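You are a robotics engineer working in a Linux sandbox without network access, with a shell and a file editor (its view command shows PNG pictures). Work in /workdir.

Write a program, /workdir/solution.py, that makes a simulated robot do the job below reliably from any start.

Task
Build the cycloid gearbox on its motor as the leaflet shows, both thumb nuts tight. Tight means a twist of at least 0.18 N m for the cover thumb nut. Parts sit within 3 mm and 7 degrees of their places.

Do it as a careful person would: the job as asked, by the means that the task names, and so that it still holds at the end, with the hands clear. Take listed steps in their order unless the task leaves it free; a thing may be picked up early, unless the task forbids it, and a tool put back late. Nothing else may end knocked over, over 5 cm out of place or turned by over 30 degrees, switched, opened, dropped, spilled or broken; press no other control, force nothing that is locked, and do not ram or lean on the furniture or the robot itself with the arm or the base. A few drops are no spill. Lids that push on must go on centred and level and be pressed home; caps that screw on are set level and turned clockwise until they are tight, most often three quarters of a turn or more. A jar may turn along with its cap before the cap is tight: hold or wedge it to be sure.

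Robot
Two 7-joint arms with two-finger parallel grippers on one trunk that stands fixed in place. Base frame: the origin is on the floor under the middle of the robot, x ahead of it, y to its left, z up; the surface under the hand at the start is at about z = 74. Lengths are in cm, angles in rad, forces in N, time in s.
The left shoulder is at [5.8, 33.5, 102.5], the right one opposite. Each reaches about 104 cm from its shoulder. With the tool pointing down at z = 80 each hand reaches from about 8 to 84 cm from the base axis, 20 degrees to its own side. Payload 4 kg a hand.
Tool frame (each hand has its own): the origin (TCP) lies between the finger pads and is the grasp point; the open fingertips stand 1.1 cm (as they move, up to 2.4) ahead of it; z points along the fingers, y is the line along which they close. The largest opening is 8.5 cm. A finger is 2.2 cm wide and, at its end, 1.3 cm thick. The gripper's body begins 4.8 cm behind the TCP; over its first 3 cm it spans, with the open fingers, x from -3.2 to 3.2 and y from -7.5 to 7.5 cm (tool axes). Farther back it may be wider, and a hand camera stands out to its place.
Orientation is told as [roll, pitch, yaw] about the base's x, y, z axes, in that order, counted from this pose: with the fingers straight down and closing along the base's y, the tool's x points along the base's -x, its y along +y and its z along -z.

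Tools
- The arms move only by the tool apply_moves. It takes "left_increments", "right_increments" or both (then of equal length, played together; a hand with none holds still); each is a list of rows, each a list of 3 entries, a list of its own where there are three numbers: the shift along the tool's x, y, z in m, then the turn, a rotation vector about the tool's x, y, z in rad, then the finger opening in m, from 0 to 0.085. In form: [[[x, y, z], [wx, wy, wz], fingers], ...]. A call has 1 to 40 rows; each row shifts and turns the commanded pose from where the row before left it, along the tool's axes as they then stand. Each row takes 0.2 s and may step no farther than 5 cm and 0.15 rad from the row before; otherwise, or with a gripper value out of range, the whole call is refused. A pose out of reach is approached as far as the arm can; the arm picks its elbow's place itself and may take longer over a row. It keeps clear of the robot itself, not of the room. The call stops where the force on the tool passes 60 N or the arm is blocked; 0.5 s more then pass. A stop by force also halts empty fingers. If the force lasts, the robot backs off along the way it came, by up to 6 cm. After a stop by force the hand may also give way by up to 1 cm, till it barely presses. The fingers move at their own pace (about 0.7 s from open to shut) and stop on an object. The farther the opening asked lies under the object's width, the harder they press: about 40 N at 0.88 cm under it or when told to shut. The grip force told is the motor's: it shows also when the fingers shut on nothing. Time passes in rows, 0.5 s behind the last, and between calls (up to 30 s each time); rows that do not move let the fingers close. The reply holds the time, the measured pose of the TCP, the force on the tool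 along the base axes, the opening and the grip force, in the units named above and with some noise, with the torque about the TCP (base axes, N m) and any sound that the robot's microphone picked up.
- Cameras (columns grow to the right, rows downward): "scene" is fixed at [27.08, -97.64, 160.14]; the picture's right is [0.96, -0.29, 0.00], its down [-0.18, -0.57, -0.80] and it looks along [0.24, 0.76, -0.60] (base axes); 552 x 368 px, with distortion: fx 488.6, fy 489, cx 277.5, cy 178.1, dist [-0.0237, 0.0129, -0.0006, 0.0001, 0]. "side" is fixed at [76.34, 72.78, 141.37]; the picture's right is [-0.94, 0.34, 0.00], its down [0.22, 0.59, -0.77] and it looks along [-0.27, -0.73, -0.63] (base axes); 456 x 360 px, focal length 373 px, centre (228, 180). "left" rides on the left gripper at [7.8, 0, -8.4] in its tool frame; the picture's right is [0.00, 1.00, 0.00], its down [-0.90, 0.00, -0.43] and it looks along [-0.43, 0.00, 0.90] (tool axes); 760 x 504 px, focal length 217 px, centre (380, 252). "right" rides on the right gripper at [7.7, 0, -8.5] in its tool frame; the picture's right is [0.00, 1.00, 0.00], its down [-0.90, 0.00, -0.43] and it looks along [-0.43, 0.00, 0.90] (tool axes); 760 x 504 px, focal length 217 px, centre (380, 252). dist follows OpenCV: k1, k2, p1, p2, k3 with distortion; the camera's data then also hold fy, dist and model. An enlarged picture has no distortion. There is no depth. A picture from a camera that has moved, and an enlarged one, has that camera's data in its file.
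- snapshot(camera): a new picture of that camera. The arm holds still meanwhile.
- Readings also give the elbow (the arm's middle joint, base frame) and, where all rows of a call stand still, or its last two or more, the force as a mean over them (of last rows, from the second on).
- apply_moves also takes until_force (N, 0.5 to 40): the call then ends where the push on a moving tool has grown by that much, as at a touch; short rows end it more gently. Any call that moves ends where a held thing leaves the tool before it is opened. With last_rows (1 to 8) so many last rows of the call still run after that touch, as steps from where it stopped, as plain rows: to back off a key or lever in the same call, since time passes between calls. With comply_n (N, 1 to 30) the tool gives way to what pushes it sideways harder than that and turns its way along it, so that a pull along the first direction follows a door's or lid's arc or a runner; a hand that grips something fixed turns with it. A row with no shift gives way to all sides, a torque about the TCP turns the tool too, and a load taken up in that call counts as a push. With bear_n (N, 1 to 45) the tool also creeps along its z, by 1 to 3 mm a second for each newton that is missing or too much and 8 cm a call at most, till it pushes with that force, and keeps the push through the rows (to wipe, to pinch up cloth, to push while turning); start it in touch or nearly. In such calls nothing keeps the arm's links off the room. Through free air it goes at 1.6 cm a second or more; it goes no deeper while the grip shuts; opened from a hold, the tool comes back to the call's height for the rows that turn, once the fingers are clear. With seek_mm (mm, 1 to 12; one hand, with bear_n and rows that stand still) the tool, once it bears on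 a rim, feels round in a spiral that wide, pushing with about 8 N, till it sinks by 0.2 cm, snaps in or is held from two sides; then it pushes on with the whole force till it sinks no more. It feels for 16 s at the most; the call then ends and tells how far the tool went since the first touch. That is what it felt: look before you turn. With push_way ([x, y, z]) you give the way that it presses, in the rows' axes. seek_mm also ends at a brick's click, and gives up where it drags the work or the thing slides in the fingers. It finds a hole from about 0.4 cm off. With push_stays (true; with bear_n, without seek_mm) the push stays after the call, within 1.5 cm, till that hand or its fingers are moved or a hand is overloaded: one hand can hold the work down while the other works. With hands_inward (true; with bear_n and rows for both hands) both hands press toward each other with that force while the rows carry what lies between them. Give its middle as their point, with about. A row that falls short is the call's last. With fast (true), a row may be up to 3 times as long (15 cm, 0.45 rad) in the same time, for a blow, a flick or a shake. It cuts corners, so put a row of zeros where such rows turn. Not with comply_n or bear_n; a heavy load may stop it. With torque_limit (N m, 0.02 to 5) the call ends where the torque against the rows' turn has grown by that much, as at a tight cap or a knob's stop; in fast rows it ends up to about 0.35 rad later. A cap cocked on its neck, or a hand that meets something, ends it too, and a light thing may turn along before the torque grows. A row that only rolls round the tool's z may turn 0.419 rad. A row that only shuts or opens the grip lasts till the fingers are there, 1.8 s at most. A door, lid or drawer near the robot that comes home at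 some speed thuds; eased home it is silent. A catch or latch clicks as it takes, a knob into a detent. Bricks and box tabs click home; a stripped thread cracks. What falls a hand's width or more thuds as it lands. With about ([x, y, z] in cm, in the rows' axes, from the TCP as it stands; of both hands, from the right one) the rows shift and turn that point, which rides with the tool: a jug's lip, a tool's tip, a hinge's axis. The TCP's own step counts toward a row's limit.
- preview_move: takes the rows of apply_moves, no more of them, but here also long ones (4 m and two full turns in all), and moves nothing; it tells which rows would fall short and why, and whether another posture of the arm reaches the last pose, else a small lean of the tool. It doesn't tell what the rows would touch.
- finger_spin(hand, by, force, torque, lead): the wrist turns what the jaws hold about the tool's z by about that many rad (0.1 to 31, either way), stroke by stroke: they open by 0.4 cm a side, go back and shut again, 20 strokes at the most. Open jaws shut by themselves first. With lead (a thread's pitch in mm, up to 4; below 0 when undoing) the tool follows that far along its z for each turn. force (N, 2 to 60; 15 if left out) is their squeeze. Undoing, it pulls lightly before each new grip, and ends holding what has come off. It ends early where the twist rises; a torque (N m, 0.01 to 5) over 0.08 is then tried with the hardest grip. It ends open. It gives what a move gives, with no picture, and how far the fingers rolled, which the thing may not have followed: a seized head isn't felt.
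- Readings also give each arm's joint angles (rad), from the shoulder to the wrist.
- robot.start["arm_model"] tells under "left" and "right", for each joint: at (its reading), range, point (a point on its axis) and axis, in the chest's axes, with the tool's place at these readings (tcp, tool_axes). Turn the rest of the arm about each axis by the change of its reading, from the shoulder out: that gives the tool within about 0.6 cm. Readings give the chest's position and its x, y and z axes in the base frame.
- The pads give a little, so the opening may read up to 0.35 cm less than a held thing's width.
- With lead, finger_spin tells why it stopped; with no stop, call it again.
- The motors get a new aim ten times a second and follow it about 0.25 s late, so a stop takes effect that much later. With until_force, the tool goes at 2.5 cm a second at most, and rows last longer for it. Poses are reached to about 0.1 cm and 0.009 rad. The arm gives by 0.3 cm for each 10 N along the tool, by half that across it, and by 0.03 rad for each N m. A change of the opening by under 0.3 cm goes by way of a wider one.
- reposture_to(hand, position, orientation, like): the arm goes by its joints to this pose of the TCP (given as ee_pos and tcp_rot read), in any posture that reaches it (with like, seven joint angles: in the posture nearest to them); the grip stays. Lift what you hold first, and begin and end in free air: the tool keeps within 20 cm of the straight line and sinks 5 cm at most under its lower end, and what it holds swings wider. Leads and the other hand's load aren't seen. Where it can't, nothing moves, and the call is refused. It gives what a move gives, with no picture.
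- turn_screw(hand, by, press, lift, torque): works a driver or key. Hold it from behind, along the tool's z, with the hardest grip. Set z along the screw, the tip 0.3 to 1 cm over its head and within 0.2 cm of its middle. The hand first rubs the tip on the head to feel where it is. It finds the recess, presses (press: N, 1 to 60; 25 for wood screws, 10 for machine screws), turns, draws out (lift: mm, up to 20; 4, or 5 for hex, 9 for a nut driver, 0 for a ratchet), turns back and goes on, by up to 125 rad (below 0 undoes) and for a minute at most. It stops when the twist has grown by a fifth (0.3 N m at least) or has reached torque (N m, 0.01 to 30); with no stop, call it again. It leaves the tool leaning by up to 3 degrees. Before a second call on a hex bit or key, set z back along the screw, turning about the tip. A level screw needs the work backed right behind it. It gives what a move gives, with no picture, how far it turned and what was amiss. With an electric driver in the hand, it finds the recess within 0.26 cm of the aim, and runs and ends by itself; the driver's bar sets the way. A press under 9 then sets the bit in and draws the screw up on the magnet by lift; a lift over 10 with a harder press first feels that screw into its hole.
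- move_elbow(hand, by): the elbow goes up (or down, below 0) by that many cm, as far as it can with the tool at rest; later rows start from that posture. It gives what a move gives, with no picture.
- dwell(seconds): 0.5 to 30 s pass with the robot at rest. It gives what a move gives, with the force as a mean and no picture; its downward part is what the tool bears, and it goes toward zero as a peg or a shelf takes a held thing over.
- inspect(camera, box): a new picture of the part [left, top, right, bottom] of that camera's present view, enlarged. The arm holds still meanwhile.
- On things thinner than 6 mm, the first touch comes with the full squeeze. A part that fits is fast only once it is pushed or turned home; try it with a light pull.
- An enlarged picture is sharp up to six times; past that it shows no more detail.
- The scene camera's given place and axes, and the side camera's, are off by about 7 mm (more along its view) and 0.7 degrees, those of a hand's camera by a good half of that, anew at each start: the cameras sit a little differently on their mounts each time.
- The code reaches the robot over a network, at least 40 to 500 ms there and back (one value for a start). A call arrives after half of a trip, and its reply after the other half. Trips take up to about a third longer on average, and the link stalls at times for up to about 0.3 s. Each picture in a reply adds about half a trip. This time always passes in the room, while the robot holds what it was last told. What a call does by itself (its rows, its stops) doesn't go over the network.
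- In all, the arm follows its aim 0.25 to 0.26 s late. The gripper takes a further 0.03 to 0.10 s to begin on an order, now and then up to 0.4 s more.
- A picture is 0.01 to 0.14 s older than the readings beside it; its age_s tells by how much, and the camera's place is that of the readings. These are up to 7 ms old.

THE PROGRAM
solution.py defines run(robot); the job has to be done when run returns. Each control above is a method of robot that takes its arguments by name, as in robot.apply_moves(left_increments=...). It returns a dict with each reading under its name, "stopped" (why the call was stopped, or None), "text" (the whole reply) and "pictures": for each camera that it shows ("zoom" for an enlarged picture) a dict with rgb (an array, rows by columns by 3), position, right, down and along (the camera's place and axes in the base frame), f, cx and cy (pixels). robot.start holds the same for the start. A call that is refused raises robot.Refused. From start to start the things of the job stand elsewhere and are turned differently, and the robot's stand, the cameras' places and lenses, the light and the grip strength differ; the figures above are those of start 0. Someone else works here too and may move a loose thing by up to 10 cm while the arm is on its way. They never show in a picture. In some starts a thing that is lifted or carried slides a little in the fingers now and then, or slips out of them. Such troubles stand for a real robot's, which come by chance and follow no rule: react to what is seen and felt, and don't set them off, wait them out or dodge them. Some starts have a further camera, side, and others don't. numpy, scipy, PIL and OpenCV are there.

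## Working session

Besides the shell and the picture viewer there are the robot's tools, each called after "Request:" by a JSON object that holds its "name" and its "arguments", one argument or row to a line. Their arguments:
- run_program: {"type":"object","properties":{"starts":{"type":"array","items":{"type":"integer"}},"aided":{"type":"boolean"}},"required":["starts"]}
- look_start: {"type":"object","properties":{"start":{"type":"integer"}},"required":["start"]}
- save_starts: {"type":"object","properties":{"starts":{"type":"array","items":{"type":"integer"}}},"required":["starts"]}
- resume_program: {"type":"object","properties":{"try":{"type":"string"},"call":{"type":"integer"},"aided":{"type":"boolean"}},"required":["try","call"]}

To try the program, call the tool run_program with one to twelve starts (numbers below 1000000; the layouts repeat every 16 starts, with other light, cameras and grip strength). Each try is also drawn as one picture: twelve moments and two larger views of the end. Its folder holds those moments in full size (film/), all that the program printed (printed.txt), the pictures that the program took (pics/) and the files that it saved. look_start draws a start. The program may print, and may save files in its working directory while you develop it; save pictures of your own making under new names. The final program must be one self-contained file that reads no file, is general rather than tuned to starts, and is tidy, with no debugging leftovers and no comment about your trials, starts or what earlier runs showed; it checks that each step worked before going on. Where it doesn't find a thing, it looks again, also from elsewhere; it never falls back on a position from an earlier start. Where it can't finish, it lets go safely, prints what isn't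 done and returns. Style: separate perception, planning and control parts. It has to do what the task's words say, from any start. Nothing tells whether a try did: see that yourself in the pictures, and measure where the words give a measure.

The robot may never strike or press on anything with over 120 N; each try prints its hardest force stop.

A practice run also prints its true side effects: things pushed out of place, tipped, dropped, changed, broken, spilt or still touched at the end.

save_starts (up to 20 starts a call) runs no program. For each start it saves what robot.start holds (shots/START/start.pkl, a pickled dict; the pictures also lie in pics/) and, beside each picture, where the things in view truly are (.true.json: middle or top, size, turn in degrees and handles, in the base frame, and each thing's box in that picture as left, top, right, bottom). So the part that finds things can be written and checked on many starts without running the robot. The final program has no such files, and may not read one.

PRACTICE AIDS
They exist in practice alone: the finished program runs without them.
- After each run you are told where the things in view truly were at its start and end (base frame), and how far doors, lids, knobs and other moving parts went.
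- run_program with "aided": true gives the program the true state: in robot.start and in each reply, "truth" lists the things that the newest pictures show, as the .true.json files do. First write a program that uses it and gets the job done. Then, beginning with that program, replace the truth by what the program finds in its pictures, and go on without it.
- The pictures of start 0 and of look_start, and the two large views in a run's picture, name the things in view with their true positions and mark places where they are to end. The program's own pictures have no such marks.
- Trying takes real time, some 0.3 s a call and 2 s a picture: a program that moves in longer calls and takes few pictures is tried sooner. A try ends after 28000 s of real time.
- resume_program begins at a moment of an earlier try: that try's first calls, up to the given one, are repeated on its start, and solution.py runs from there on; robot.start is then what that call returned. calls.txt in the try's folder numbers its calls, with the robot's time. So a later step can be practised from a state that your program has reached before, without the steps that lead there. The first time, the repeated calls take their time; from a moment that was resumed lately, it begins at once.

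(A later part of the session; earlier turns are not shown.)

```bash
cd /workdir && cat src/h_job.py
```

```text
# ======================================================================================
# The job
# ======================================================================================

ELBOW_UP = [-0.5, 0.05, -0.3, 1.7, 0.0, 1.4, 0.3]
SURVEY = {"right": [(58, -34), (80, -34), (80, 0), (58, 0)], "left": [(58, 34), (80, 34)]}
CALIBRATION = [(0.0, 0.0, (3, 0, 18)), (1.2, 0.35, (0, 5, 12)), (2.3, 0.0, (0, 0, 10)), (1.8, -0.3, (8, -6, 15)),
               (0.0, 0.0, (0, 0, 10)), (-1.2, -0.35, (0, -5, 12)), (-1.8, 0.3, (8, 6, 19)), (-2.3, 0.0, (0, 0, 10))]
THREE_SIDES = [(3, 8, 13), (13, 0, 13), (3, -8, 13)]


def rest_pose(hand):
    return tool_pose((36, 42 * hand.reach.sign, TABLE_HEIGHT + 34), np.pi)


class Job:
    def __init__(self, robot):
        self.hands = [Hand(robot, side) for side in SIDES]
        self.bench = Bench()
        self.active = None
        self.last_seen = {}
        self.tries = collections.Counter()

    # Getting about and looking

    def go(self, hand, goal, grip=None):
        """Takes a hand to `goal` over everything on the bench, once the other hand is out of the way."""
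        if self.active not in (hand, None):
            self.go(self.active, rest_pose(self.active))
        self.active = hand
        self.adopt(hand)
        points = hand.points(hand.opening if grip is None else grip)
        way = route(hand, Room(self.bench, hand.held), goal, points)
        if way is None:
            raise Trouble(f"no free way for the {hand.side} hand")
        hand.move(*way, grip=grip)

    def adopt(self, hand):
        """Each arm has the housing a little elsewhere in its own readings."""
        if hand.housing is not None:
            self.bench.housing, self.bench.table = hand.housing, hand.housing[2, 3] - PLATE_HEIGHT

    def hand_for(self, place):
        return min(self.hands, key=lambda hand: norm(hand.reach.shoulder[:2] - place[:2]) - 12 * (hand is self.active))

    def face(self, hand, point, spot, rolls=(0.0, 0.8, -0.8, 1.6, -1.6), lean=(0, 0, 0)):
        """Brings `point` to `spot` of the tool's frame, if there is a pose for that with room around it."""
        room = Room(self.bench)
        for tool in hand.reach.vantages(point, spot, rolls, lean):
            if room.clearance([tool], gripper_points(8.5))[0] > 0.6:
                self.go(hand, tool, 8.5)
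                return True
        return False

    def wide_views(self, hand, places):
        tops = [TopView(hand.picture((380, 140), 1.8), self.bench.table) for place in places
                if self.face(hand, np.array([*place[:2], self.bench.table]), (5, 0, 33), (0.0,))]
        if tops and hand.wood_tone is None:
            hand.wood_tone = np.median([top.wood_tone for top in tops], 0)
        return tops

    def begin(self):
        """Finds the things on the bench and calibrates both cameras on the housing."""
        for hand in self.hands:
            hand.call("reposture_to", position=rest_pose(hand)[:3, 3].tolist(), orientation=[0.0, 0.0, np.pi],
                      like=ELBOW_UP)
        for shift in ((0, 0), (-6, 11), (4, -11)):
            if self.bench.missing():
                self.bench.take_in([view for hand in self.hands
                                    for view in self.wide_views(hand, np.add(SURVEY[hand.side], shift))])
                log('missing', self.bench.missing())  # DBG
        if self.bench.housing is None or self.bench.rack is None:
            raise Trouble("not found: " + ", ".join(self.bench.missing()))
        for hand in self.hands[::-1]:
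            if not (self.calibrate(hand, 0.0) or self.calibrate(hand, 0.3)):
                raise Trouble(f"the {hand.side} camera could not be calibrated")

    def calibrate(self, hand, twist):
        """Finds how the hand's camera sits on its mount, and the housing as this arm reads it."""
        middle = self.bench.housing[:3, 3]
        views = [hand.look(middle + ring(5.0, 12)) for roll, lean, spot in CALIBRATION
                 if self.face(hand, middle, spot, (roll + twist,), lean * heading(hand.reach.bearing(middle)))]
        mount, housing, miss = calibrate(views, housing_shape(), self.bench.housing)
        log('calib', hand.side, len(views), mount, housing[:3, 3], yaw_of(housing), miss)  # DBG
        if miss < 1.5:
            hand.mount, hand.housing = mount, fit_flat([view.remount(mount) for view in views], housing)
            log('flat', yaw_of(hand.housing))  # DBG
            self.adopt(hand)
        return miss < 1.5

    def examine(self, hand, thing):
        """Measures a standing thing from close by."""
        kind, frame = thing.kind, upright((*thing.frame[:2, 3], self.bench.floor_of(thing)))
        view = hand.look(carry(frame, kind.surround(1.3)))
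        score, frame = fit_standing(view, kind, frame, 1.5, hand.opening)
        log('examine', view.n, kind.name, f'{score:.2f}', frame[:3, 3], np.degrees(yaw_of(frame)).round(1))  # DBG
        if score < 0.55:
            raise Lost(thing, "is not where it was")
        hub_up = kind is NUT and edge_score(view, NUT_HUB, frame, hand.opening) > 0.2
        thing.frame = frame @ kind.resting(np.pi) if hub_up else frame

    def pin_down(self, kind, middle):
        """Looks from three sides for a part that lies any way up near `middle`; gives the score and the pose."""
        hand, radius = self.hand_for(middle), 3.3 + 0.2 * kind.radius
        area = middle + ring(radius + max(kind.radius, kind.height / 2) + 1, 12)
        views = [hand.look(area) for spot in THREE_SIDES if self.face(hand, middle, spot)]
        if len(views) < 2:
            return 0.0, None
        score, frame = locate(views, hand.wood_tone, kind, middle, radius, Room(self.bench))
        dbg_locate(self, views, kind, middle, radius, score, frame, hand.wood_tone)  # DBG
        return score, frame

    def likely_places(self, kind, place):
        """Where to look for a part that was last seen at `place`; the likeliest first."""
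        def nearest_first(points):
            return sorted(points, key=lambda point: norm(point[:2] - place[:2]))

        def strays(spot):
            tops = self.wide_views(self.hand_for(spot), [spot])
            self.bench.take_in(tops, but=kind)
            dbg_wide(self, tops, kind)  # DBG
            return nearest_first(point for top in tops for point in self.bench.strays(top, kind))

        yield from strays(place)
        yield np.array([*place[:2], self.bench.table + 2.3])
        hiding = nearest_first(self.bench.hiding_places())
        yield from (point for point in hiding if norm(point[:2] - place[:2]) < 10)
        for spot in nearest_first(np.vstack(list(SURVEY.values()))):
            yield from strays(spot)
        yield from hiding

    def look_for(self, kind):
        """Searches till a part shows plainly, or else takes the best that it has seen."""
        tried, best = [], (0.42, None)
        for middle in self.likely_places(kind, self.last_seen.get(kind, self.bench.housing[:3, 3])):
            if all(norm(middle - other) > 2.0 for other in tried):
                tried.append(middle)
                best = max(best, self.pin_down(kind, middle), key=lambda fit: fit[0])
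                if best[0] > 0.56:
                    break
        if best[1] is None:
            raise Unfinished(f"the {kind.name} is nowhere to be seen")
        self.bench.loose.append(Thing(kind, best[1]))

    # Taking and setting down

    def approach(self, thing, step):
        """Brings a hand over a thing, and measures it from there if it stands; gives the plan for it."""
        near = None
        for _ in range(5):
            plan = make_plan(self.hands, self.bench, thing, step, near)
            if plan is None and step and self.bench.neighbour_of(thing):
                return self.approach(self.bench.neighbour_of(thing), None)
            if plan is None:
                raise Lost(thing, "cannot be taken as it lies")
            hand, hover = plan.hand, raised(plan.grasp, HOVER)
            log('plan', hand.side, plan.grasp[:3, 3], np.round(tool_angles(plan.grasp)[0], 2), tool_angles(plan.grasp)[1], None if plan.spot is None else (plan.spot[:2, 3], round(lean_of(plan.spot), 2)))  # DBG
            shift, angle = hand.error(hover)
            if near is hand and shift < 1.5 and angle < 0.3:
                return plan
            self.go(hand, hover, open_for(thing.kind))
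            if not self.bench.floor_of(thing):
                return plan
            self.examine(hand, thing)
            near = hand
        raise Lost(thing, "keeps changing its place")

    def take(self, thing, step):
        """Picks a thing up, or what is in the way of that; gives the plan that it followed."""
        plan = self.approach(thing, step)
        hand, thing, kind, hover = plan.hand, plan.thing, plan.thing.kind, raised(plan.grasp, HOVER)
        hand.move(hover, pace=1.0)
        if not hand.lower(plan.grasp, 6):
            hand.trim(plan.grasp)
        elif hand.error(plan.grasp)[0] > 0.25:
            self.bench.bumps.append(plan.grasp)
            raise Lost(thing, "could not be reached: the fingers met something")
        hand.set_grip(max(0, kind.width - 1.3))
        log('grip', hand.opening, hand.reply[hand.side + '_grip_force'], hand.force, hand.tool[:3, 3] - plan.grasp[:3, 3])  # DBG
        if not hand.grips(kind):
            raise Lost(thing, "did not come between the fingers")
        hand.held, hand.hold = thing, inverse(thing.frame if plan.frame is None else plan.frame) @ hand.tool
        hand.move(hover, pace=1.5)
        return plan

    def set_down(self, hand, spot):
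        thing, goal = hand.held, spot @ hand.hold
        self.go(hand, raised(goal, 2.0))
        hand.lower(raised(goal, -0.9), 2, 0.25)
        log('down', hand.part[:3, 3] - spot[:3, 3], hand.force)  # DBG
        if hand.tool[2, 3] - goal[2, 3] > 1.1:
            self.bench.bumps.append(goal)
            raise Trouble(f"something is in the way of the {thing.kind.name}")
        thing.frame = upright((*hand.part[:2, 3], self.bench.table), yaw_of(spot)) if lean_of(spot) < 1 else spot
        hand.let_go(open_for(thing.kind))
        hand.lift()
        if lean_of(spot) > 1:
            raise Lost(thing, "may have rolled")

    def put_aside(self, hand):
        """Sets what the hand holds down on a free spot."""
        room, kind = Room(self.bench, hand.held), hand.held.kind
        spots = free_spots(room, kind, [hand], hand.part[:3, 3])
        for lean in (0.0, *kind.rests):
            spot = best_spot(hand, room, kind, hand.hold, spots, lean)
            if spot is not None:
                return self.set_down(hand, spot)
        raise Unfinished(f"no place to set the {kind.name} down")

    # Putting in

    def line_up(self, hand, step):
        """Brings the part over its place; gives the pose of its seat."""
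        for _ in range(2 if step.kind is FLANGE else 1):
            merit, seat = best_seat(hand, Room(self.bench, hand.held), step, hand.hold)
            if not np.isfinite(merit):
                raise Trouble(f"no room for the fingers with the {step.kind.name}")
            self.go(hand, raised(seat, step.lead_in + 1.5) @ hand.hold)
            hand.check_hold()
        return seat

    def put_in(self, hand, step):
        """Puts what the hand holds into the gearbox; gives the pose of its seat."""
        thing, seat, middle = hand.held, self.line_up(hand, step), np.zeros(3)
        if thing.kind in (*DISCS, BEARING):
            middle = (self.bench.housing @ self.bench.fitted[-1].frame - seat)[:3, 3] * [1, 1, 0]
        if thing.kind is ROLLER:
            feed_roller(hand, seat, step.lead_in)
        else:
            hand.settle(raised(shifted(seat, middle), step.lead_in + 0.5) @ hand.hold)
            if thing.kind is NUT:
                start_nut(hand, seat, step.lead_in)
            else:
                feed(hand, seat, step.lead_in, middle)
        self.bench.loose.remove(thing)
        thing.frame = raised(inverse(self.bench.housing) @ seat, -step.drop)
        self.bench.fitted.append(thing)
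        return seat

    def sees_in_place(self, hand, thing):
        """Measures where a part of the gearbox sits; tells whether that is its place."""
        housing, kind = self.bench.housing, thing.kind
        view = hand.look(carry(housing @ thing.frame, kind.surround(0.3 * kind.radius)))
        screens = [(HOUSING.shape, housing)] + [(other.kind.shape, housing @ other.frame)
                                                for other in self.bench.fitted if other is not thing]
        score, frame = fit_standing(view, kind, housing @ thing.frame, 0.5, hand.opening, screens)
        frame = inverse(housing) @ frame
        log('fitted', view.n, kind.name, f'{score:.2f}', frame[:3, 3], np.degrees(wrap(yaw_of(frame) - np.pi * (kind in DISCS), kind.period or TAU)).round(1))  # DBG
        twist = wrap(yaw_of(frame) - yaw_of(thing.frame), kind.period) if kind.period else 0.0
        seen = score > 0.38 and distance(frame, thing.frame) < 0.28 and abs(twist) < 0.7
        if seen:
            thing.frame = frame
        return seen

    def confirm(self, hand, thing):
        """Looks at a part of the gearbox, from above too where the hand's own place does not do."""
        if thing.kind not in CAMS + DISCS and self.sees_in_place(hand, thing):
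            return True
        point = carry(self.bench.housing @ thing.frame, thing.kind.shape.middle)
        return any(self.face(hand, point, spot) and self.sees_in_place(hand, thing)
                   for spot in ((7.8, 0, 9), (3, 2, 9)))

    def check_work(self, hand, most_twist):
        """Looks at the part just fitted, and at the cam in a disc, which the disc may have pushed round.

        What does not sit right counts as not fitted, so its step is done again."""
        fitted = self.bench.fitted
        if not self.confirm(hand, fitted[-1]):
            lost = fitted.pop()
            self.last_seen[lost.kind] = (self.bench.housing @ lost.frame)[:3, 3]
        elif twist_of(fitted[-1]) > most_twist:
            self.bench.loosen(1)
        elif fitted[-1].kind in DISCS and (not self.confirm(hand, fitted[-2]) or twist_of(fitted[-2]) > most_twist):
            self.bench.loosen(2)

    # The steps

    def recover(self, trouble):
        """Gets the hand free and empty, and strikes what is lost from the bench."""
        hand = self.active
        log('TROUBLE', trouble, hand.tool[:3, 3], hand.opening)  # DBG
        if isinstance(trouble, Lost) and trouble.thing in self.bench.loose:
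            self.bench.loose.remove(trouble.thing)
            self.last_seen[trouble.thing.kind] = carry(trouble.thing.frame, trouble.thing.kind.shape.middle)
            hand.set_grip(open_for(trouble.thing.kind))
        hand.lift()
        if hand.held:
            self.put_aside(hand)

    def fit(self, step):
        """Gets a part into the gearbox, by way of the bench where it must; gives the hand and the seat."""
        trouble, snags = None, collections.Counter()
        for _ in range(14):
            try:
                if trouble:
                    self.recover(trouble)
                    trouble = None
                while step.kind.name in self.bench.missing():
                    self.look_for(step.kind)
                place = self.bench.housing @ step.seat
                thing = min((thing for thing in self.bench.loose if thing.kind is step.kind),
                            key=lambda thing: (bool(self.bench.floor_of(thing)), distance(thing.frame, place)))
                plan = self.take(thing, step)
                if plan.spot is None:
                    return plan.hand, self.put_in(plan.hand, step)
                self.set_down(plan.hand, plan.spot)
            except Trouble as new_trouble:
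                trouble = new_trouble
                snags[str(trouble)] += 1
                if snags[str(trouble)] > 3:
                    break
        raise Unfinished(f"the {step.kind.name} could not be fitted: {trouble}")

    def do(self, step):
        """Makes one try at a step; the last tries may use up more of the tolerance."""
        number = len(self.bench.fitted)
        self.tries[number] += 1
        if self.tries[number] > 5:
            raise Unfinished(f"the {step.kind.name} does not sit in its place")
        hand, seat = self.fit(step)
        if step.kind is NUT:
            tighten(hand, seat)
            hand.lift()
        else:
            hand.let_go(release_for(step.kind))
            hand.lift()
            self.check_work(hand, 0.065 + 0.01 * self.tries[number])

    def withdraw(self):
        """Sets down what is still held, and takes the hand clear."""
        hand = self.active
        for _ in range(3 if hand else 0):
            try:
                if hand.held:
                    hand.lift()
                    self.put_aside(hand)
                return self.go(hand, rest_pose(hand))
            except (Trouble, Unfinished) as trouble:
                print(trouble)
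        return None


def run(robot):
    job, steps, done = Job(robot), STEPS, 0
    try:
        job.begin()
        steps = ordered_steps(job.hands, job.bench)
        while done < len(steps):
            log('== step', done, round(_time.time() - _T0))  # DBG
            job.do(steps[done])
            done = len(job.bench.fitted)
        log('DONE', round(_time.time() - _T0))  # DBG
        print("The gearbox is built and both thumb nuts are tight.")
    except (Trouble, Unfinished) as trouble:
        log('GAVE UP', trouble)  # DBG
        print(f"Stopped: {trouble}. Not done: {', '.join(step.kind.name for step in steps[done:])}.")
    job.withdraw()
```

Request:
{"name": "run_program", "arguments": {
  "starts": [40,41,42,43,44,45,46,47]
}}

```text
start 40: the program ran to its end; ended at 1188 s after 401 calls; force stops 0; side effects: none; picture: runs/035_start40/film.png
truly, at the start (base frame, cm): yellow cam middle [71.4, -18.4, 74.6], turned -104.0 degrees; orange lobed disc middle [69.3, -9.3, 74.5], turned -42.0 degrees; green cam middle [46.5, -5.8, 74.6], turned 23.0 degrees; blue lobed disc middle [54.6, -4.4, 74.5], turned 56.0 degrees; ring roller middle [48.8, -26.5, 76.9], turned -105.0 degrees; ring roller middle [47.7, -30.5, 76.9], turned -105.0 degrees; ring roller middle [46.6, -34.6, 76.9], turned -105.0 degrees; ring roller middle [45.6, -38.7, 76.9], turned -105.0 degrees; ring roller middle [53.6, -27.8, 76.9], turned -105.0 degrees; ring roller middle [52.6, -31.8, 76.9], turned -105.0 degrees; ring roller middle [51.5, -35.9, 76.9], turned -105.0 degrees; ring roller middle [50.4, -39.9, 76.9], turned -105.0 degrees; output flange middle [62.0, 19.7, 76.9], turned 160.0 degrees; ball bearing middle [69.5, 1.4, 74.5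], turned -1.0 degrees; gearbox cover middle [69.6, -39.9, 74.9], turned -132.0 degrees; cover thumb nut middle [46.8, 7.0, 74.7], turned 127.0 degrees
truly, at the end (base frame, cm): yellow cam middle [58.4, -16.2, 80.8], turned -91.0 degrees; orange lobed disc middle [58.3, -16.2, 80.9], turned 13.0 degrees; green cam middle [58.4, -15.8, 82.1], turned -90.0 degrees; blue lobed disc middle [58.4, -15.9, 82.1], turned -141.0 degrees; ring roller middle [60.8, -13.7, 81.5], turned -78.0 degrees; ring roller middle [58.4, -12.7, 81.5], turned 158.0 degrees; ring roller middle [56.1, -13.7, 81.5], turned -127.0 degrees; ring roller middle [55.1, -16.0, 81.5], turned -29.0 degrees; ring roller middle [61.7, -16.0, 81.5], turned -128.0 degrees; ring roller middle [60.8, -18.4, 81.5], turned -113.0 degrees; ring roller middle [58.4, -19.3, 81.5], turned -97.0 degrees; ring roller middle [56.0, -18.4, 81.5], turned -97.0 degrees; output flange middle [58.4, -16.0, 83.6], turned 167.0 degrees; ball bearing middle [58.4, -15.9, 83.9], turned 2.0 degrees; gearbox cover middle [58.4, -15.9, 84.8], turned -90.0 degrees; cover thumb nut middle [58.4, -22.4, 85.4], turned 11.0 degrees
The gearbox is built and both thumb nuts are tight.

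start 41: the program ran to its end; ended at 1455 s after 509 calls; force stops 0; side effects: none; picture: runs/035_start41/film.png
truly, at the start (base frame, cm): yellow cam middle [71.6, -17.1, 74.6], turned -112.0 degrees; orange lobed disc middle [60.5, 13.7, 74.5], turned 94.0 degrees; green cam middle [80.4, -20.8, 74.6], turned -149.0 degrees; blue lobed disc middle [54.4, 0.8, 74.5], turned 40.0 degrees; ring roller middle [58.3, -26.0, 76.9], turned -77.0 degrees; ring roller middle [59.3, -30.1, 76.9], turned -77.0 degrees; ring roller middle [60.2, -34.1, 76.9], turned -77.0 degrees; ring roller middle [61.2, -38.2, 76.9], turned -77.0 degrees; ring roller middle [63.2, -24.8, 76.9], turned -77.0 degrees; ring roller middle [64.1, -28.9, 76.9], turned -77.0 degrees; ring roller middle [65.1, -33.0, 76.9], turned -77.0 degrees; ring roller middle [66.0, -37.1, 76.9], turned -77.0 degrees; output flange middle [71.1, -2.3, 76.9], turned 139.0 degrees; ball bearing middle [83.3, 19.6, 74.5], turned 81.0 degrees; gearbox cover middle [82.2, -35.1, 74.9], turned -96.0 degrees; cover thumb nut middle [83.8, -10.5, 74.7], turned -172.0 degrees
truly, at the end (base frame, cm): yellow cam middle [63.4, -11.2, 80.8], turned -92.0 degrees; orange lobed disc middle [63.4, -11.3, 80.9], turned 64.0 degrees; green cam middle [63.4, -10.8, 82.1], turned -89.0 degrees; blue lobed disc middle [63.4, -10.8, 82.1], turned 116.0 degrees; ring roller middle [65.8, -8.7, 81.5], turned -61.0 degrees; ring roller middle [63.4, -7.7, 81.5], turned -92.0 degrees; ring roller middle [61.1, -8.6, 81.5], turned -1.0 degrees; ring roller middle [60.1, -11.0, 81.5], turned -2.0 degrees; ring roller middle [66.7, -11.0, 81.5], turned -106.0 degrees; ring roller middle [65.7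, -13.3, 81.5], turned -2.0 degrees; ring roller middle [63.4, -14.3, 81.5], turned 27.0 degrees; ring roller middle [61.0, -13.3, 81.5], turned -62.0 degrees; output flange middle [63.4, -11.0, 83.6], turned 64.0 degrees; ball bearing middle [63.4, -11.0, 83.9], turned 22.0 degrees; gearbox cover middle [63.4, -11.1, 84.8], turned -90.0 degrees; cover thumb nut middle [63.4, -17.4, 85.4], turned 150.0 degrees
The gearbox is built and both thumb nuts are tight.

start 42: the program ran to its end; ended at 1242 s after 435 calls; force stops 0; side effects: none; picture: runs/035_start42/film.png
truly, at the start (base frame, cm): yellow cam middle [61.4, 4.4, 74.6], turned 55.0 degrees; orange lobed disc middle [53.3, 25.5, 74.5], turned -165.0 degrees; green cam middle [75.0, -2.7, 74.6], turned -154.0 degrees; blue lobed disc middle [52.2, 7.7, 74.5], turned -9.0 degrees; ring roller middle [54.2, -26.5, 76.9], turned -103.0 degrees; ring roller middle [53.2, -30.6, 76.9], turned -103.0 degrees; ring roller middle [52.3, -34.7, 76.9], turned -103.0 degrees; ring roller middle [51.4, -38.8, 76.9], turned -103.0 degrees; ring roller middle [59.0, -27.6, 76.9], turned -103.0 degrees; ring roller middle [58.1, -31.7, 76.9], turned -103.0 degrees; ring roller middle [57.2, -35.8, 76.9], turned -103.0 degrees; ring roller middle [56.3, -39.9, 76.9], turned -103.0 degrees; output flange middle [48.4, -6.4, 76.9], turned 14.0 degrees; ball bearing middle [69.8, 14.6, 74.5], turned 39.0 degrees; gearbox cover middle [71.4, -24.8, 74.9], turned 92.0 degrees; cover thumb nut middle [62.0, 36.3, 74.7], turned 4.0 degrees
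truly, at the end (base frame, cm): yellow cam middle [58.4, -6.2, 80.8], turned -90.0 degrees; orange lobed disc middle [58.5, -6.2, 80.9], turned 166.0 degrees; green cam middle [58.4, -5.8, 82.1], turned -90.0 degrees; blue lobed disc middle [58.6, -5.9, 82.1], turned -38.0 degrees; ring roller middle [60.8, -3.7, 81.5], turned -148.0 degrees; ring roller middle [58.4, -2.7, 81.5], turned 152.0 degrees; ring roller middle [56.1, -3.6, 81.5], turned -118.0 degrees; ring roller middle [55.1, -6.0, 81.5], turned -73.0 degrees; ring roller middle [61.7, -6.0, 81.5], turned -73.0 degrees; ring roller middle [60.8, -8.3, 81.5], turned -118.0 degrees; ring roller middle [58.4, -9.3, 81.5], turned -103.0 degrees; ring roller middle [56.1, -8.4, 81.5], turned -140.0 degrees; output flange middle [58.4, -6.0, 83.6], turned -39.0 degrees; ball bearing middle [58.5, -6.0, 83.9], turned 18.0 degrees; gearbox cover middle [58.5, -6.1, 84.8], turned 90.0 degrees; cover thumb nut middle [58.4, 0.4, 85.4], turned -63.0 degrees
The gearbox is built and both thumb nuts are tight.

start 43: the program ran to its end; ended at 1426 s after 474 calls; force stops 0; side effects: none; picture: runs/035_start43/film.png
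truly, at the start (base frame, cm): yellow cam middle [46.7, 13.4, 74.6], turned 124.0 degrees; orange lobed disc middle [53.7, 14.9, 74.5], turned -179.0 degrees; green cam middle [45.3, -11.8, 74.6], turned -168.0 degrees; blue lobed disc middle [58.9, 29.6, 74.5], turned -157.0 degrees; ring roller middle [54.1, -22.2, 76.9], turned -111.0 degrees; ring roller middle [52.6, -26.1, 76.9], turned -111.0 degrees; ring roller middle [51.1, -30.0, 76.9], turned -111.0 degrees; ring roller middle [49.6, -33.9, 76.9], turned -111.0 degrees; ring roller middle [58.8, -24.0, 76.9], turned -111.0 degrees; ring roller middle [57.3, -27.9, 76.9], turned -111.0 degrees; ring roller middle [55.8, -31.8, 76.9], turned -111.0 degrees; ring roller middle [54.2, -35.7, 76.9], turned -111.0 degrees; output flange middle [67.7, 10.3, 76.9], turned -62.0 degrees; ball bearing middle [68.3, -5.1, 74.5], turned -25.0 degrees; gearbox cover middle [71.2, -32.6, 74.9], turned 122.0 degrees; cover thumb nut middle [76.8, 2.3, 74.7], turned 79.0 degrees
truly, at the end (base frame, cm): yellow cam middle [58.4, -6.2, 80.8], turned -91.0 degrees; orange lobed disc middle [58.6, -6.2, 80.9], turned 167.0 degrees; green cam middle [58.4, -5.8, 82.1], turned -87.0 degrees; blue lobed disc middle [58.4, -5.7, 82.1], turned 115.0 degrees; ring roller middle [60.7, -3.6, 81.5], turned -104.0 degrees; ring roller middle [58.4, -2.7, 81.5], turned -21.0 degrees; ring roller middle [56.0, -3.6, 81.5], turned -104.0 degrees; ring roller middle [55.1, -6.0, 81.5], turned -82.0 degrees; ring roller middle [61.7, -6.0, 81.5], turned -59.0 degrees; ring roller middle [60.7, -8.3, 81.5], turned -111.0 degrees; ring roller middle [58.4, -9.3, 81.5], turned -71.0 degrees; ring roller middle [56.1, -8.3, 81.5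], turned -157.0 degrees; output flange middle [58.4, -5.9, 83.6], turned -90.0 degrees; ball bearing middle [58.4, -5.9, 83.9], turned 11.0 degrees; gearbox cover middle [58.3, -6.0, 84.8], turned 90.0 degrees; cover thumb nut middle [58.4, -12.4, 85.4], turned 23.0 degrees
The gearbox is built and both thumb nuts are tight.

start 44: the program ran to its end; ended at 1452 s after 499 calls; force stops 0; side effects: none; picture: runs/035_start44/film.png
truly, at the start (base frame, cm): yellow cam middle [64.4, -4.5, 74.6], turned -44.0 degrees; orange lobed disc middle [52.9, -18.1, 74.5], turned -127.0 degrees; green cam middle [56.6, -0.1, 74.6], turned -33.0 degrees; blue lobed disc middle [64.9, 19.2, 74.5], turned -121.0 degrees; ring roller middle [56.9, -29.4, 76.9], turned -96.0 degrees; ring roller middle [56.5, -33.5, 76.9], turned -96.0 degrees; ring roller middle [56.0, -37.7, 76.9], turned -96.0 degrees; ring roller middle [55.6, -41.9, 76.9], turned -96.0 degrees; ring roller middle [61.9, -29.9, 76.9], turned -96.0 degrees; ring roller middle [61.4, -34.0, 76.9], turned -96.0 degrees; ring roller middle [61.0, -38.2, 76.9], turned -96.0 degrees; ring roller middle [60.6, -42.4, 76.9], turned -96.0 degrees; output flange middle [73.6, 16.5, 76.9], turned -108.0 degrees; ball bearing middle [68.8, 2.6, 74.5], turned 88.0 degrees; gearbox cover middle [74.6, -35.1, 74.9], turned -157.0 degrees; cover thumb nut middle [63.1, 30.5, 74.7], turned 92.0 degrees
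truly, at the end (base frame, cm): yellow cam middle [63.4, -16.2, 80.8], turned -92.0 degrees; orange lobed disc middle [63.4, -16.2, 80.9], turned 115.0 degrees; green cam middle [63.4, -15.8, 82.1], turned -94.0 degrees; blue lobed disc middle [63.4, -15.9, 82.1], turned -142.0 degrees; ring roller middle [65.7, -13.7, 81.5], turned -57.0 degrees; ring roller middle [63.4, -12.7, 81.5], turned 168.0 degrees; ring roller middle [61.1, -13.7, 81.5], turned -110.0 degrees; ring roller middle [60.1, -16.0, 81.5], turned -5.0 degrees; ring roller middle [66.7, -16.0, 81.5], turned -117.0 degrees; ring roller middle [65.7, -18.3, 81.5], turned -95.0 degrees; ring roller middle [63.4, -19.3, 81.5], turned -71.0 degrees; ring roller middle [61.0, -18.3, 81.5], turned -69.0 degrees; output flange middle [63.4, -16.0, 83.6], turned -142.0 degrees; ball bearing middle [63.4, -16.0, 83.9], turned 87.0 degrees; gearbox cover middle [63.4, -15.9, 84.8], turned -90.0 degrees; cover thumb nut middle [63.4, -9.6, 85.4], turned 35.0 degrees
The gearbox is built and both thumb nuts are tight.

start 45: the program ran to its end; ended at 891 s after 435 calls; force stops 0; side effects: none; picture: runs/035_start45/film.png
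truly, at the start (base frame, cm): yellow cam middle [53.6, -0.6, 74.6], turned 165.0 degrees; orange lobed disc middle [62.1, 33.3, 74.5], turned -56.0 degrees; green cam middle [75.6, 46.8, 74.6], turned -24.0 degrees; blue lobed disc middle [67.8, 48.0, 74.5], turned 103.0 degrees; ring roller middle [58.1, -16.9, 76.9], turned -93.0 degrees; ring roller middle [57.9, -21.1, 76.9], turned -93.0 degrees; ring roller middle [57.7, -25.3, 76.9], turned -93.0 degrees; ring roller middle [57.5, -29.5, 76.9], turned -93.0 degrees; ring roller middle [63.1, -17.2, 76.9], turned -93.0 degrees; ring roller middle [62.9, -21.4, 76.9], turned -93.0 degrees; ring roller middle [62.7, -25.6, 76.9], turned -93.0 degrees; ring roller middle [62.5, -29.8, 76.9], turned -93.0 degrees; output flange middle [54.0, 45.1, 76.9], turned 110.0 degrees; ball bearing middle [55.4, 15.6, 74.5], turned 93.0 degrees; gearbox cover middle [74.0, -1.3, 74.9], turned 82.0 degrees; cover thumb nut middle [79.1, 18.6, 74.7], turned -29.0 degrees
truly, at the end (base frame, cm): yellow cam middle [63.4, 3.8, 80.8], turned -90.0 degrees; orange lobed disc middle [63.3, 3.9, 80.9], turned -89.0 degrees; green cam middle [63.4, 4.2, 82.1], turned -88.0 degrees; blue lobed disc middle [63.4, 4.3, 82.1], turned 66.0 degrees; ring roller middle [66.7, 4.0, 81.5], turned -79.0 degrees; ring roller middle [65.7, 1.6, 81.5], turned -48.0 degrees; ring roller middle [61.1, 6.4, 81.5], turned -108.0 degrees; ring roller middle [60.1, 4.0, 81.5], turned -70.0 degrees; ring roller middle [65.7, 6.3, 81.5], turned -167.0 degrees; ring roller middle [63.4, 7.3, 81.5], turned -146.0 degrees; ring roller middle [63.4, 0.7, 81.5], turned -93.0 degrees; ring roller middle [61.1, 1.7, 81.5], turned -139.0 degrees;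 output flange middle [63.4, 4.0, 83.6], turned 116.0 degrees; ball bearing middle [63.4, 4.0, 83.9], turned 139.0 degrees; gearbox cover middle [69.1, 36.1, 74.9], turned 92.0 degrees; cover thumb nut middle [79.1, 18.6, 74.7], turned -29.0 degrees
Stopped: the cover could not be fitted: something is in the way of the cover. Not done: cover, thumb nut, thumb nut.

start 46: the program ran to its end; ended at 1325 s after 475 calls; force stops 0; side effects: none; picture: runs/035_start46/film.png
truly, at the start (base frame, cm): yellow cam middle [72.1, 18.3, 74.6], turned -180.0 degrees; orange lobed disc middle [75.1, -6.1, 74.5], turned 131.0 degrees; green cam middle [47.3, -17.6, 74.6], turned -138.0 degrees; blue lobed disc middle [47.1, 3.0, 74.5], turned 118.0 degrees; ring roller middle [53.9, -34.2, 76.9], turned -92.0 degrees; ring roller middle [53.7, -38.4, 76.9], turned -92.0 degrees; ring roller middle [53.6, -42.6, 76.9], turned -92.0 degrees; ring roller middle [53.4, -46.8, 76.9], turned -92.0 degrees; ring roller middle [58.9, -34.5, 76.9], turned -92.0 degrees; ring roller middle [58.7, -38.6, 76.9], turned -92.0 degrees; ring roller middle [58.6, -42.8, 76.9], turned -92.0 degrees; ring roller middle [58.4, -47.0, 76.9], turned -92.0 degrees; output flange middle [61.1, 17.4, 76.9], turned -35.0 degrees; ball bearing middle [62.7, 2.6, 74.5], turned -121.0 degrees; gearbox cover middle [73.1, -31.2, 74.9], turned 74.0 degrees; cover thumb nut middle [48.7, -4.8, 74.7], turned 0.0 degrees
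truly, at the end (base frame, cm): yellow cam middle [58.4, -16.2, 80.8], turned -90.0 degrees; orange lobed disc middle [58.5, -16.2, 80.9], turned 167.0 degrees; green cam middle [58.4, -15.8, 82.1], turned -90.0 degrees; blue lobed disc middle [58.4, -15.7, 82.1], turned 116.0 degrees; ring roller middle [60.7, -13.7, 81.5], turned -70.0 degrees; ring roller middle [58.4, -12.7, 81.5], turned 155.0 degrees; ring roller middle [56.1, -13.7, 81.5], turned -25.0 degrees; ring roller middle [56.0, -18.4, 81.5], turned -69.0 degrees; ring roller middle [61.7, -16.0, 81.5], turned -115.0 degrees; ring roller middle [60.7, -18.3, 81.5], turned -108.0 degrees; ring roller middle [58.4, -19.3, 81.5], turned -92.0 degrees; ring roller middle [55.1, -16.0, 81.5], turned -10.0 degrees; output flange middle [58.4, -16.0, 83.6], turned -141.0 degrees; ball bearing middle [58.4, -16.0, 83.9], turned -126.0 degrees; gearbox cover middle [58.4, -16.1, 84.8], turned 89.0 degrees; cover thumb nut middle [58.4, -22.4, 85.4], turned -31.0 degrees
The gearbox is built and both thumb nuts are tight.

start 47: the program ran to its end; ended at 1221 s after 430 calls; force stops 0; side effects: none; picture: runs/035_start47/film.png
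truly, at the start (base frame, cm): yellow cam middle [66.9, 27.0, 74.6], turned -92.0 degrees; orange lobed disc middle [75.4, 30.7, 74.5], turned 54.0 degrees; green cam middle [80.6, 20.2, 74.6], turned -73.0 degrees; blue lobed disc middle [53.4, 13.5, 74.5], turned -7.0 degrees; ring roller middle [58.1, -18.3, 76.9], turned -113.0 degrees; ring roller middle [56.4, -22.1, 76.9], turned -113.0 degrees; ring roller middle [54.8, -26.0, 76.9], turned -113.0 degrees; ring roller middle [53.1, -29.9, 76.9], turned -113.0 degrees; ring roller middle [62.7, -20.2, 76.9], turned -113.0 degrees; ring roller middle [61.0, -24.1, 76.9], turned -113.0 degrees; ring roller middle [59.4, -28.0, 76.9], turned -113.0 degrees; ring roller middle [57.7, -31.8, 76.9], turned -113.0 degrees; output flange middle [66.0, 47.3, 76.9], turned -63.0 degrees; ball bearing middle [73.6, 8.6, 74.5], turned -45.0 degrees; gearbox cover middle [75.4, -15.8, 74.9], turned -70.0 degrees; cover thumb nut middle [76.1, -2.2, 74.7], turned 82.0 degrees
truly, at the end (base frame, cm): yellow cam middle [63.4, -1.2, 80.8], turned -91.0 degrees; orange lobed disc middle [63.3, -1.2, 80.9], turned 13.0 degrees; green cam middle [63.4, -0.8, 82.1], turned -90.0 degrees; blue lobed disc middle [63.5, -0.9, 82.1], turned -39.0 degrees; ring roller middle [65.7, 1.3, 81.5], turned -128.0 degrees; ring roller middle [63.4, 2.3, 81.5], turned -16.0 degrees; ring roller middle [61.0, 1.3, 81.5], turned -106.0 degrees; ring roller middle [60.1, -1.0, 81.5], turned -84.0 degrees; ring roller middle [66.7, -1.0, 81.5], turned -61.0 degrees; ring roller middle [65.7, -3.3, 81.5], turned -106.0 degrees; ring roller middle [63.4, -4.3, 81.5], turned -91.0 degrees; ring roller middle [61.1, -3.4, 81.5], turned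 -158.0 degrees; output flange middle [63.4, -1.0, 83.6], turned -38.0 degrees; ball bearing middle [63.4, -1.0, 83.9], turned -66.0 degrees; gearbox cover middle [63.4, -1.0, 84.8], turned -90.0 degrees; cover thumb nut middle [63.4, -7.4, 85.4], turned 85.0 degrees
The gearbox is built and both thumb nuts are tight.
```

```bash
cd /workdir && grep "TROUBLE\|STOP\|SOUND\|GAVE" runs/035*/log.txt | cut -c1-220; grep -n "== step 14" runs/035_start45/log.txt
```

```text
runs/035_start40/log.txt:[309] STOP stopped in row 6 (right hand): the held thing left the tool; the commanded pose is now the measured one 2.21 [64.53 -1.4  80.45]
runs/035_start40/log.txt:[309] TROUBLE the bearing has slipped out of the fingers [64.53 -1.4  80.45] 2.21
runs/035_start41/log.txt:[348] TROUBLE the bearing is not where it was [83.64 19.82 80.86] 4.69
runs/035_start41/log.txt:[378] STOP stopped in row 6 (right hand): the held thing left the tool; the commanded pose is now the measured one 2.19 [61.41  5.91 80.5 ]
runs/035_start41/log.txt:[378] TROUBLE the bearing has slipped out of the fingers [61.41  5.91 80.5 ] 2.19
runs/035_start43/log.txt:[113] STOP stopped in row 15 (left hand): the held thing left the tool; the commanded pose is now the measured one 4.28 [58.18 -5.76 87.39]
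runs/035_start43/log.txt:[113] SOUND -0.0, 102.48]
runs/035_start43/log.txt:[113] TROUBLE the blue disc has slipped out of the fingers [58.18 -5.76 87.39] 4.28
runs/035_start43/log.txt:[242] TROUBLE the roller has slipped out of the fingers [ 55.91 -31.88  84.77] 0.0
runs/035_start43/log.txt:[335] TROUBLE the flange does not go in [58.25 -6.03 88.78] 1.64
runs/035_start43/log.txt:[380] TROUBLE the cover did not come between the fingers [ 71.23 -32.75  77.14] 3.08
runs/035_start44/log.txt:[86] TROUBLE the orange disc has slid in the fingers [ 63.3  -16.29  85.16] 5.68
runs/035_start44/log.txt:[272] STOP stopped in row 6 (right hand): the held thing left the tool; the commanded pose is now the measured one 0.02 [ 60.5  -42.63  84.72]
runs/035_start44/log.txt:[272] TROUBLE the roller has slipped out of the fingers [ 60.5  -42.63  84.72] 0.02
runs/035_start44/log.txt:[338] TROUBLE the flange has slipped out of the fingers [60.04  6.1  83.83] 0.34
runs/035_start45/log.txt:[239] TROUBLE the roller does not go in [60.87  6.27 85.39] 0.98
runs/035_start45/log.txt:[368] STOP stopped in row 14 (left hand): the held thing left the tool; the commanded pose is now the measured one 3.08 [69.39 13.6  88.23]
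runs/035_start45/log.txt:[368] TROUBLE the cover has slipped out of the fingers [69.39 13.6  88.23] 3.08
runs/035_start45/log.txt:[380] TROUBLE the cover is not where it was [71.64  8.12 81.16] 5.56
runs/035_start45/log.txt:[399] TROUBLE something is in the way of the cover [66.02 25.39 78.77] 4.33
runs/035_start45/log.txt:[402] TROUBLE something is in the way of the cover [66.19 25.62 78.76] 4.33
runs/035_start45/log.txt:[409] TROUBLE the cover is not where it was [66.07 23.84 81.03] 5.55
runs/035_start45/log.txt:[426] TROUBLE something is in the way of the cover [67.52 23.99 78.57] 4.41
runs/035_start45/log.txt:[429] GAVE UP the cover could not be fitted: something is in the way of the cover
runs/035_start46/log.txt:[244] TROUBLE the roller has slid in the fingers [ 58.4  -12.76  90.14] 0.98
327:[359] == step 14 881
```

View /workdir/runs/035_start45/film.png

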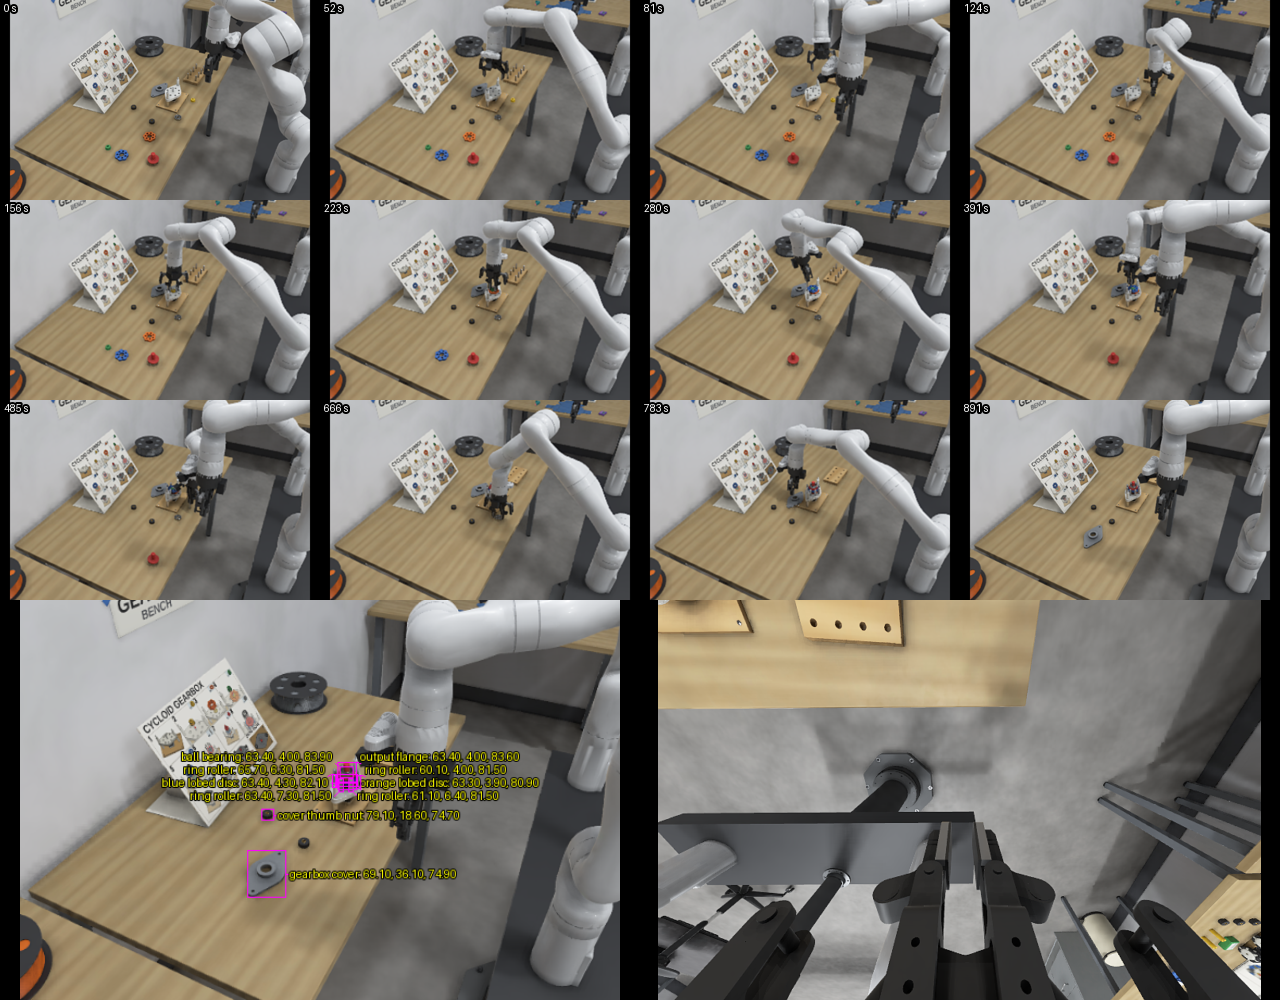

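```bash
cd /workdir && sed -n '327,$p' runs/035_start45/log.txt | cut -c1-230; ls runs/035_start45/ ; ls runs/035_start45/pics | tail -30
```

```text
[359] == step 14 881
[359] plan left [74.66  -1.368 77.339] 2.67 [-0.09  -0.179  0.   ] (array([66. , 25.5]), np.float64(0.0))
[360]     moved [ 0.01  -0.172  0.111] 0.004
[361] examine 71 cover 0.75 [74.072 -1.352 73.92 ] 82.3
[361] plan left [74.003 -1.275 77.259] 2.31 [-0.148 -0.135  0.   ] (array([66. , 25.5]), np.float64(0.0))
[362]     moved [-0.103  0.105 -0.079] 0.004
[363] examine 72 cover 0.73 [74.06  -1.392 73.92 ] 82.5
[363] plan left [73.991 -1.316 77.259] 2.31 [-0.147 -0.135  0.   ] (array([66. , 25.5]), np.float64(0.0))
[364]     moved [ 0.029  0.126 -0.019] 0.002
[366] grip 4.33 25.7 [-0.1  0.5  0.4] [ 0.089 -0.004  0.001]
[367]     moved [-0.021  0.056  0.031] 0.004
[368] STOP stopped in row 14 (left hand): the held thing left the tool; the commanded pose is now the measured one 3.08 [69.39 13.6  88.23]
[368] TROUBLE the cover has slipped out of the fingers [69.39 13.6  88.23] 3.08
[370]     moved [ 0.03 -0.09  0.02] 0.002
[371]     moved [-0.187  0.169  0.129] 0.006
[372] wide 73 cover [array([71.7,  8. , 76.2])] true []
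[373]     moved [-0.136 -0.179 -0.05 ] 0.001
[375]     moved [ 0.131 -0.005 -0.17 ] 0.001
[377]     moved [0.241 0.023 0.15 ] 0.001
[378] locate [74, 75, 76] cover at [71.7  8.  76.2] 0.64 (array([71.9 ,  8.04, 74.82]), 0) true []
[378] plan left [71.898  8.042 77.083] 3.07 [ 0.  0. -0.] None
[379]     moved [-0.258  0.078  0.077] 0.004
[380] examine 77 cover 0.45 [71.916  8.117 73.92 ] 86.6
[380] TROUBLE the cover is not where it was [71.64  8.12 81.16] 5.56
[382]     moved [-0.02  0.03 -0.06] 0.0
[383]     moved [-0.145 -0.282 -0.071] 0.005
[384] wide 78 cover [array([71.9,  8. , 76.2])] true []
[385]     moved [ 0.071  0.229 -0.12 ] 0.005
[387]     moved [0.106 0.114 0.1  ] 0.006
[389]     moved [-0.204  0.057 -0.13 ] 0.006
[390] locate [79, 80, 81] cover at [71.9  8.  76.2] 0.72 (array([71.96,  8.05, 75.4 ]), 8) true []
[390] plan left [72.198  8.037 77.829] -3.03 [ 0.024 -0.057  0.   ] (array([66. , 25.5]), np.float64(0.0))
[391]     moved [0.122 0.063 0.151] 0.002
[392]     moved [ 0.052 -0.087 -0.049] 0.002
[396] grip 4.33 25.9 [-0.6  0.4  0.5] [-0.008 -0.017  0.001]
[397]     moved [ 0.042 -0.147  0.021] 0.002
[398]     moved [0.044 0.102 0.071] 0.006
[399] down [0.042 0.019 1.512] [-0.5 -0.3  0.4]
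[399] TROUBLE something is in the way of the cover [66.02 25.39 78.77] 4.33
[400]     moved [-0.096  0.102  0.06 ] 0.006
[401]     moved [ 0.116 -0.102  0.021] 0.002
[402] down [0.165 0.01  1.501] [ 0.6  0.6 -0.4]
[402] TROUBLE something is in the way of the cover [66.19 25.62 78.76] 4.33
[403]     moved [ 0.096 -0.032 -0.05 ] 0.002
[404]     moved [-0.036 -0.074 -0.109] 0.003
[405] down [ 0.013 -0.041  0.811] [-0.4  0.   0.5]
[407]     moved [-0.036  0.126 -0.04 ] 0.003
[407] plan left [66.013 23.959 77.083] 3.05 [ 0. -0.  0.] None
[408]     moved [ 0.057 -0.119 -0.053] 0.005
[409] examine 82 cover 0.45 [65.923 23.972 73.92 ] 75.1
[409] TROUBLE the cover is not where it was [66.07 23.84 81.03] 5.55
[411]     moved [-0.04  0.04 -0.1 ] 0.0
[412]     moved [0.023 0.068 0.1  ] 0.004
[413] wide 83 cover [array([65.9, 23.9, 76.2])] true []
[414]     moved [-0.182 -0.105  0.03 ] 0.002
[416]     moved [ 0.019 -0.085 -0.13 ] 0.002
[418]     moved [0.124 0.106 0.16 ] 0.003
[419] locate [84, 85, 86] cover at [65.9 23.9 76.2] 0.70 (array([65.98, 23.9 , 75.62]), 0) true []
[419] plan left [65.984 23.902 77.883] 2.87 [-0.  0.  0.] (array([67.5, 24. ]), np.float64(0.0))
[420]     moved [-0.084 -0.062  0.147] 0.002
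[421]     moved [-0.024 -0.002 -0.063] 0.002
[423] grip 4.41 25.6 [ 0.3  1.  -0.5] [-0.024  0.058 -0.003]
[424]     moved [ 0.006  0.098 -0.063] 0.007
[425]     moved [ 0.099 -0.039 -0.09 ] 0.006
[426] down [ 0.043 -0.046  1.49 ] [-0.7  0.1 -0.3]
[426] TROUBLE something is in the way of the cover [67.52 23.99 78.57] 4.41
[427]     moved [ 0.079 -0.039 -0.06 ] 0.006
[428]     moved [0.02  0.117 0.03 ] 0.006
[429] down [0.004 0.042 1.83 ] [-0.8  0.2 -1.1]
[429] GAVE UP the cover could not be fitted: something is in the way of the cover
[430]     moved [-0.07   0.107  0.14 ] 0.005
[431]     moved [ 0.019 -0.079 -0.22 ] 0.006
[432] down [-0.021  0.005  0.28 ] [ 0.3 -0.5 -1.1]
[434]     moved [-0.081 -0.019 -0.07 ] 0.008
[435]     moved [-0.25  0.   -0.24] 0.003
calls.txt
film
film.png
loc074.pkl
loc079.pkl
loc084.pkl
log.txt
pics
printed.txt
replies.txt
solution.py
v001.pkl
v002.pkl
v003.pkl
v004.pkl
v005.pkl
v006.pkl
v007.pkl
v008.pkl
v009.pkl
v010.pkl
v011.pkl
v012.pkl
v013.pkl
v014.pkl
v015.pkl
v016.pkl
v017.pkl
v018.pkl
v019.pkl
v020.pkl
v021.pkl
v022.pkl
v023.pkl
v024.pkl
v025.pkl
v026.pkl
v027.pkl
v028.pkl
v029.pkl
v030.pkl
v031.pkl
v032.pkl
v033.pkl
v034.pkl
v035.pkl
v036.pkl
v037.pkl
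v038.pkl
v039.pkl
v040.pkl
v041.pkl
v042.pkl
v043.pkl
v044.pkl
v045.pkl
v046.pkl
v047.pkl
v048.pkl
v049.pkl
v050.pkl
v051.pkl
v052.pkl
v053.pkl
v054.pkl
v055.pkl
v056.pkl
v057.pkl
v058.pkl
v059.pkl
v060.pkl
v061.pkl
v062.pkl
v063.pkl
v064.pkl
v065.pkl
v066.pkl
v067.pkl
v068.pkl
v069.pkl
v070.pkl
v071.pkl
v072.pkl
v073.pkl
v074.pkl
v075.pkl
v076.pkl
v077.pkl
v078.pkl
v079.pkl
v080.pkl
v081.pkl
v082.pkl
v083.pkl
v084.pkl
v085.pkl
v086.pkl
wide073.pkl
wide078.pkl
wide083.pkl
409_zoom.json
409_zoom.png
419_zoom.json
419_zoom.png
421_zoom.json
421_zoom.png
423_zoom.json
423_zoom.png
425_zoom.json
425_zoom.png
427_zoom.json
427_zoom.png
432_zoom.json
432_zoom.png
434_zoom.json
434_zoom.png
436_zoom.json
436_zoom.png
438_zoom.json
438_zoom.png
458_zoom.json
458_zoom.png
463_zoom.json
463_zoom.png
465_zoom.json
465_zoom.png
467_zoom.json
467_zoom.png
469_zoom.json
469_zoom.png
```

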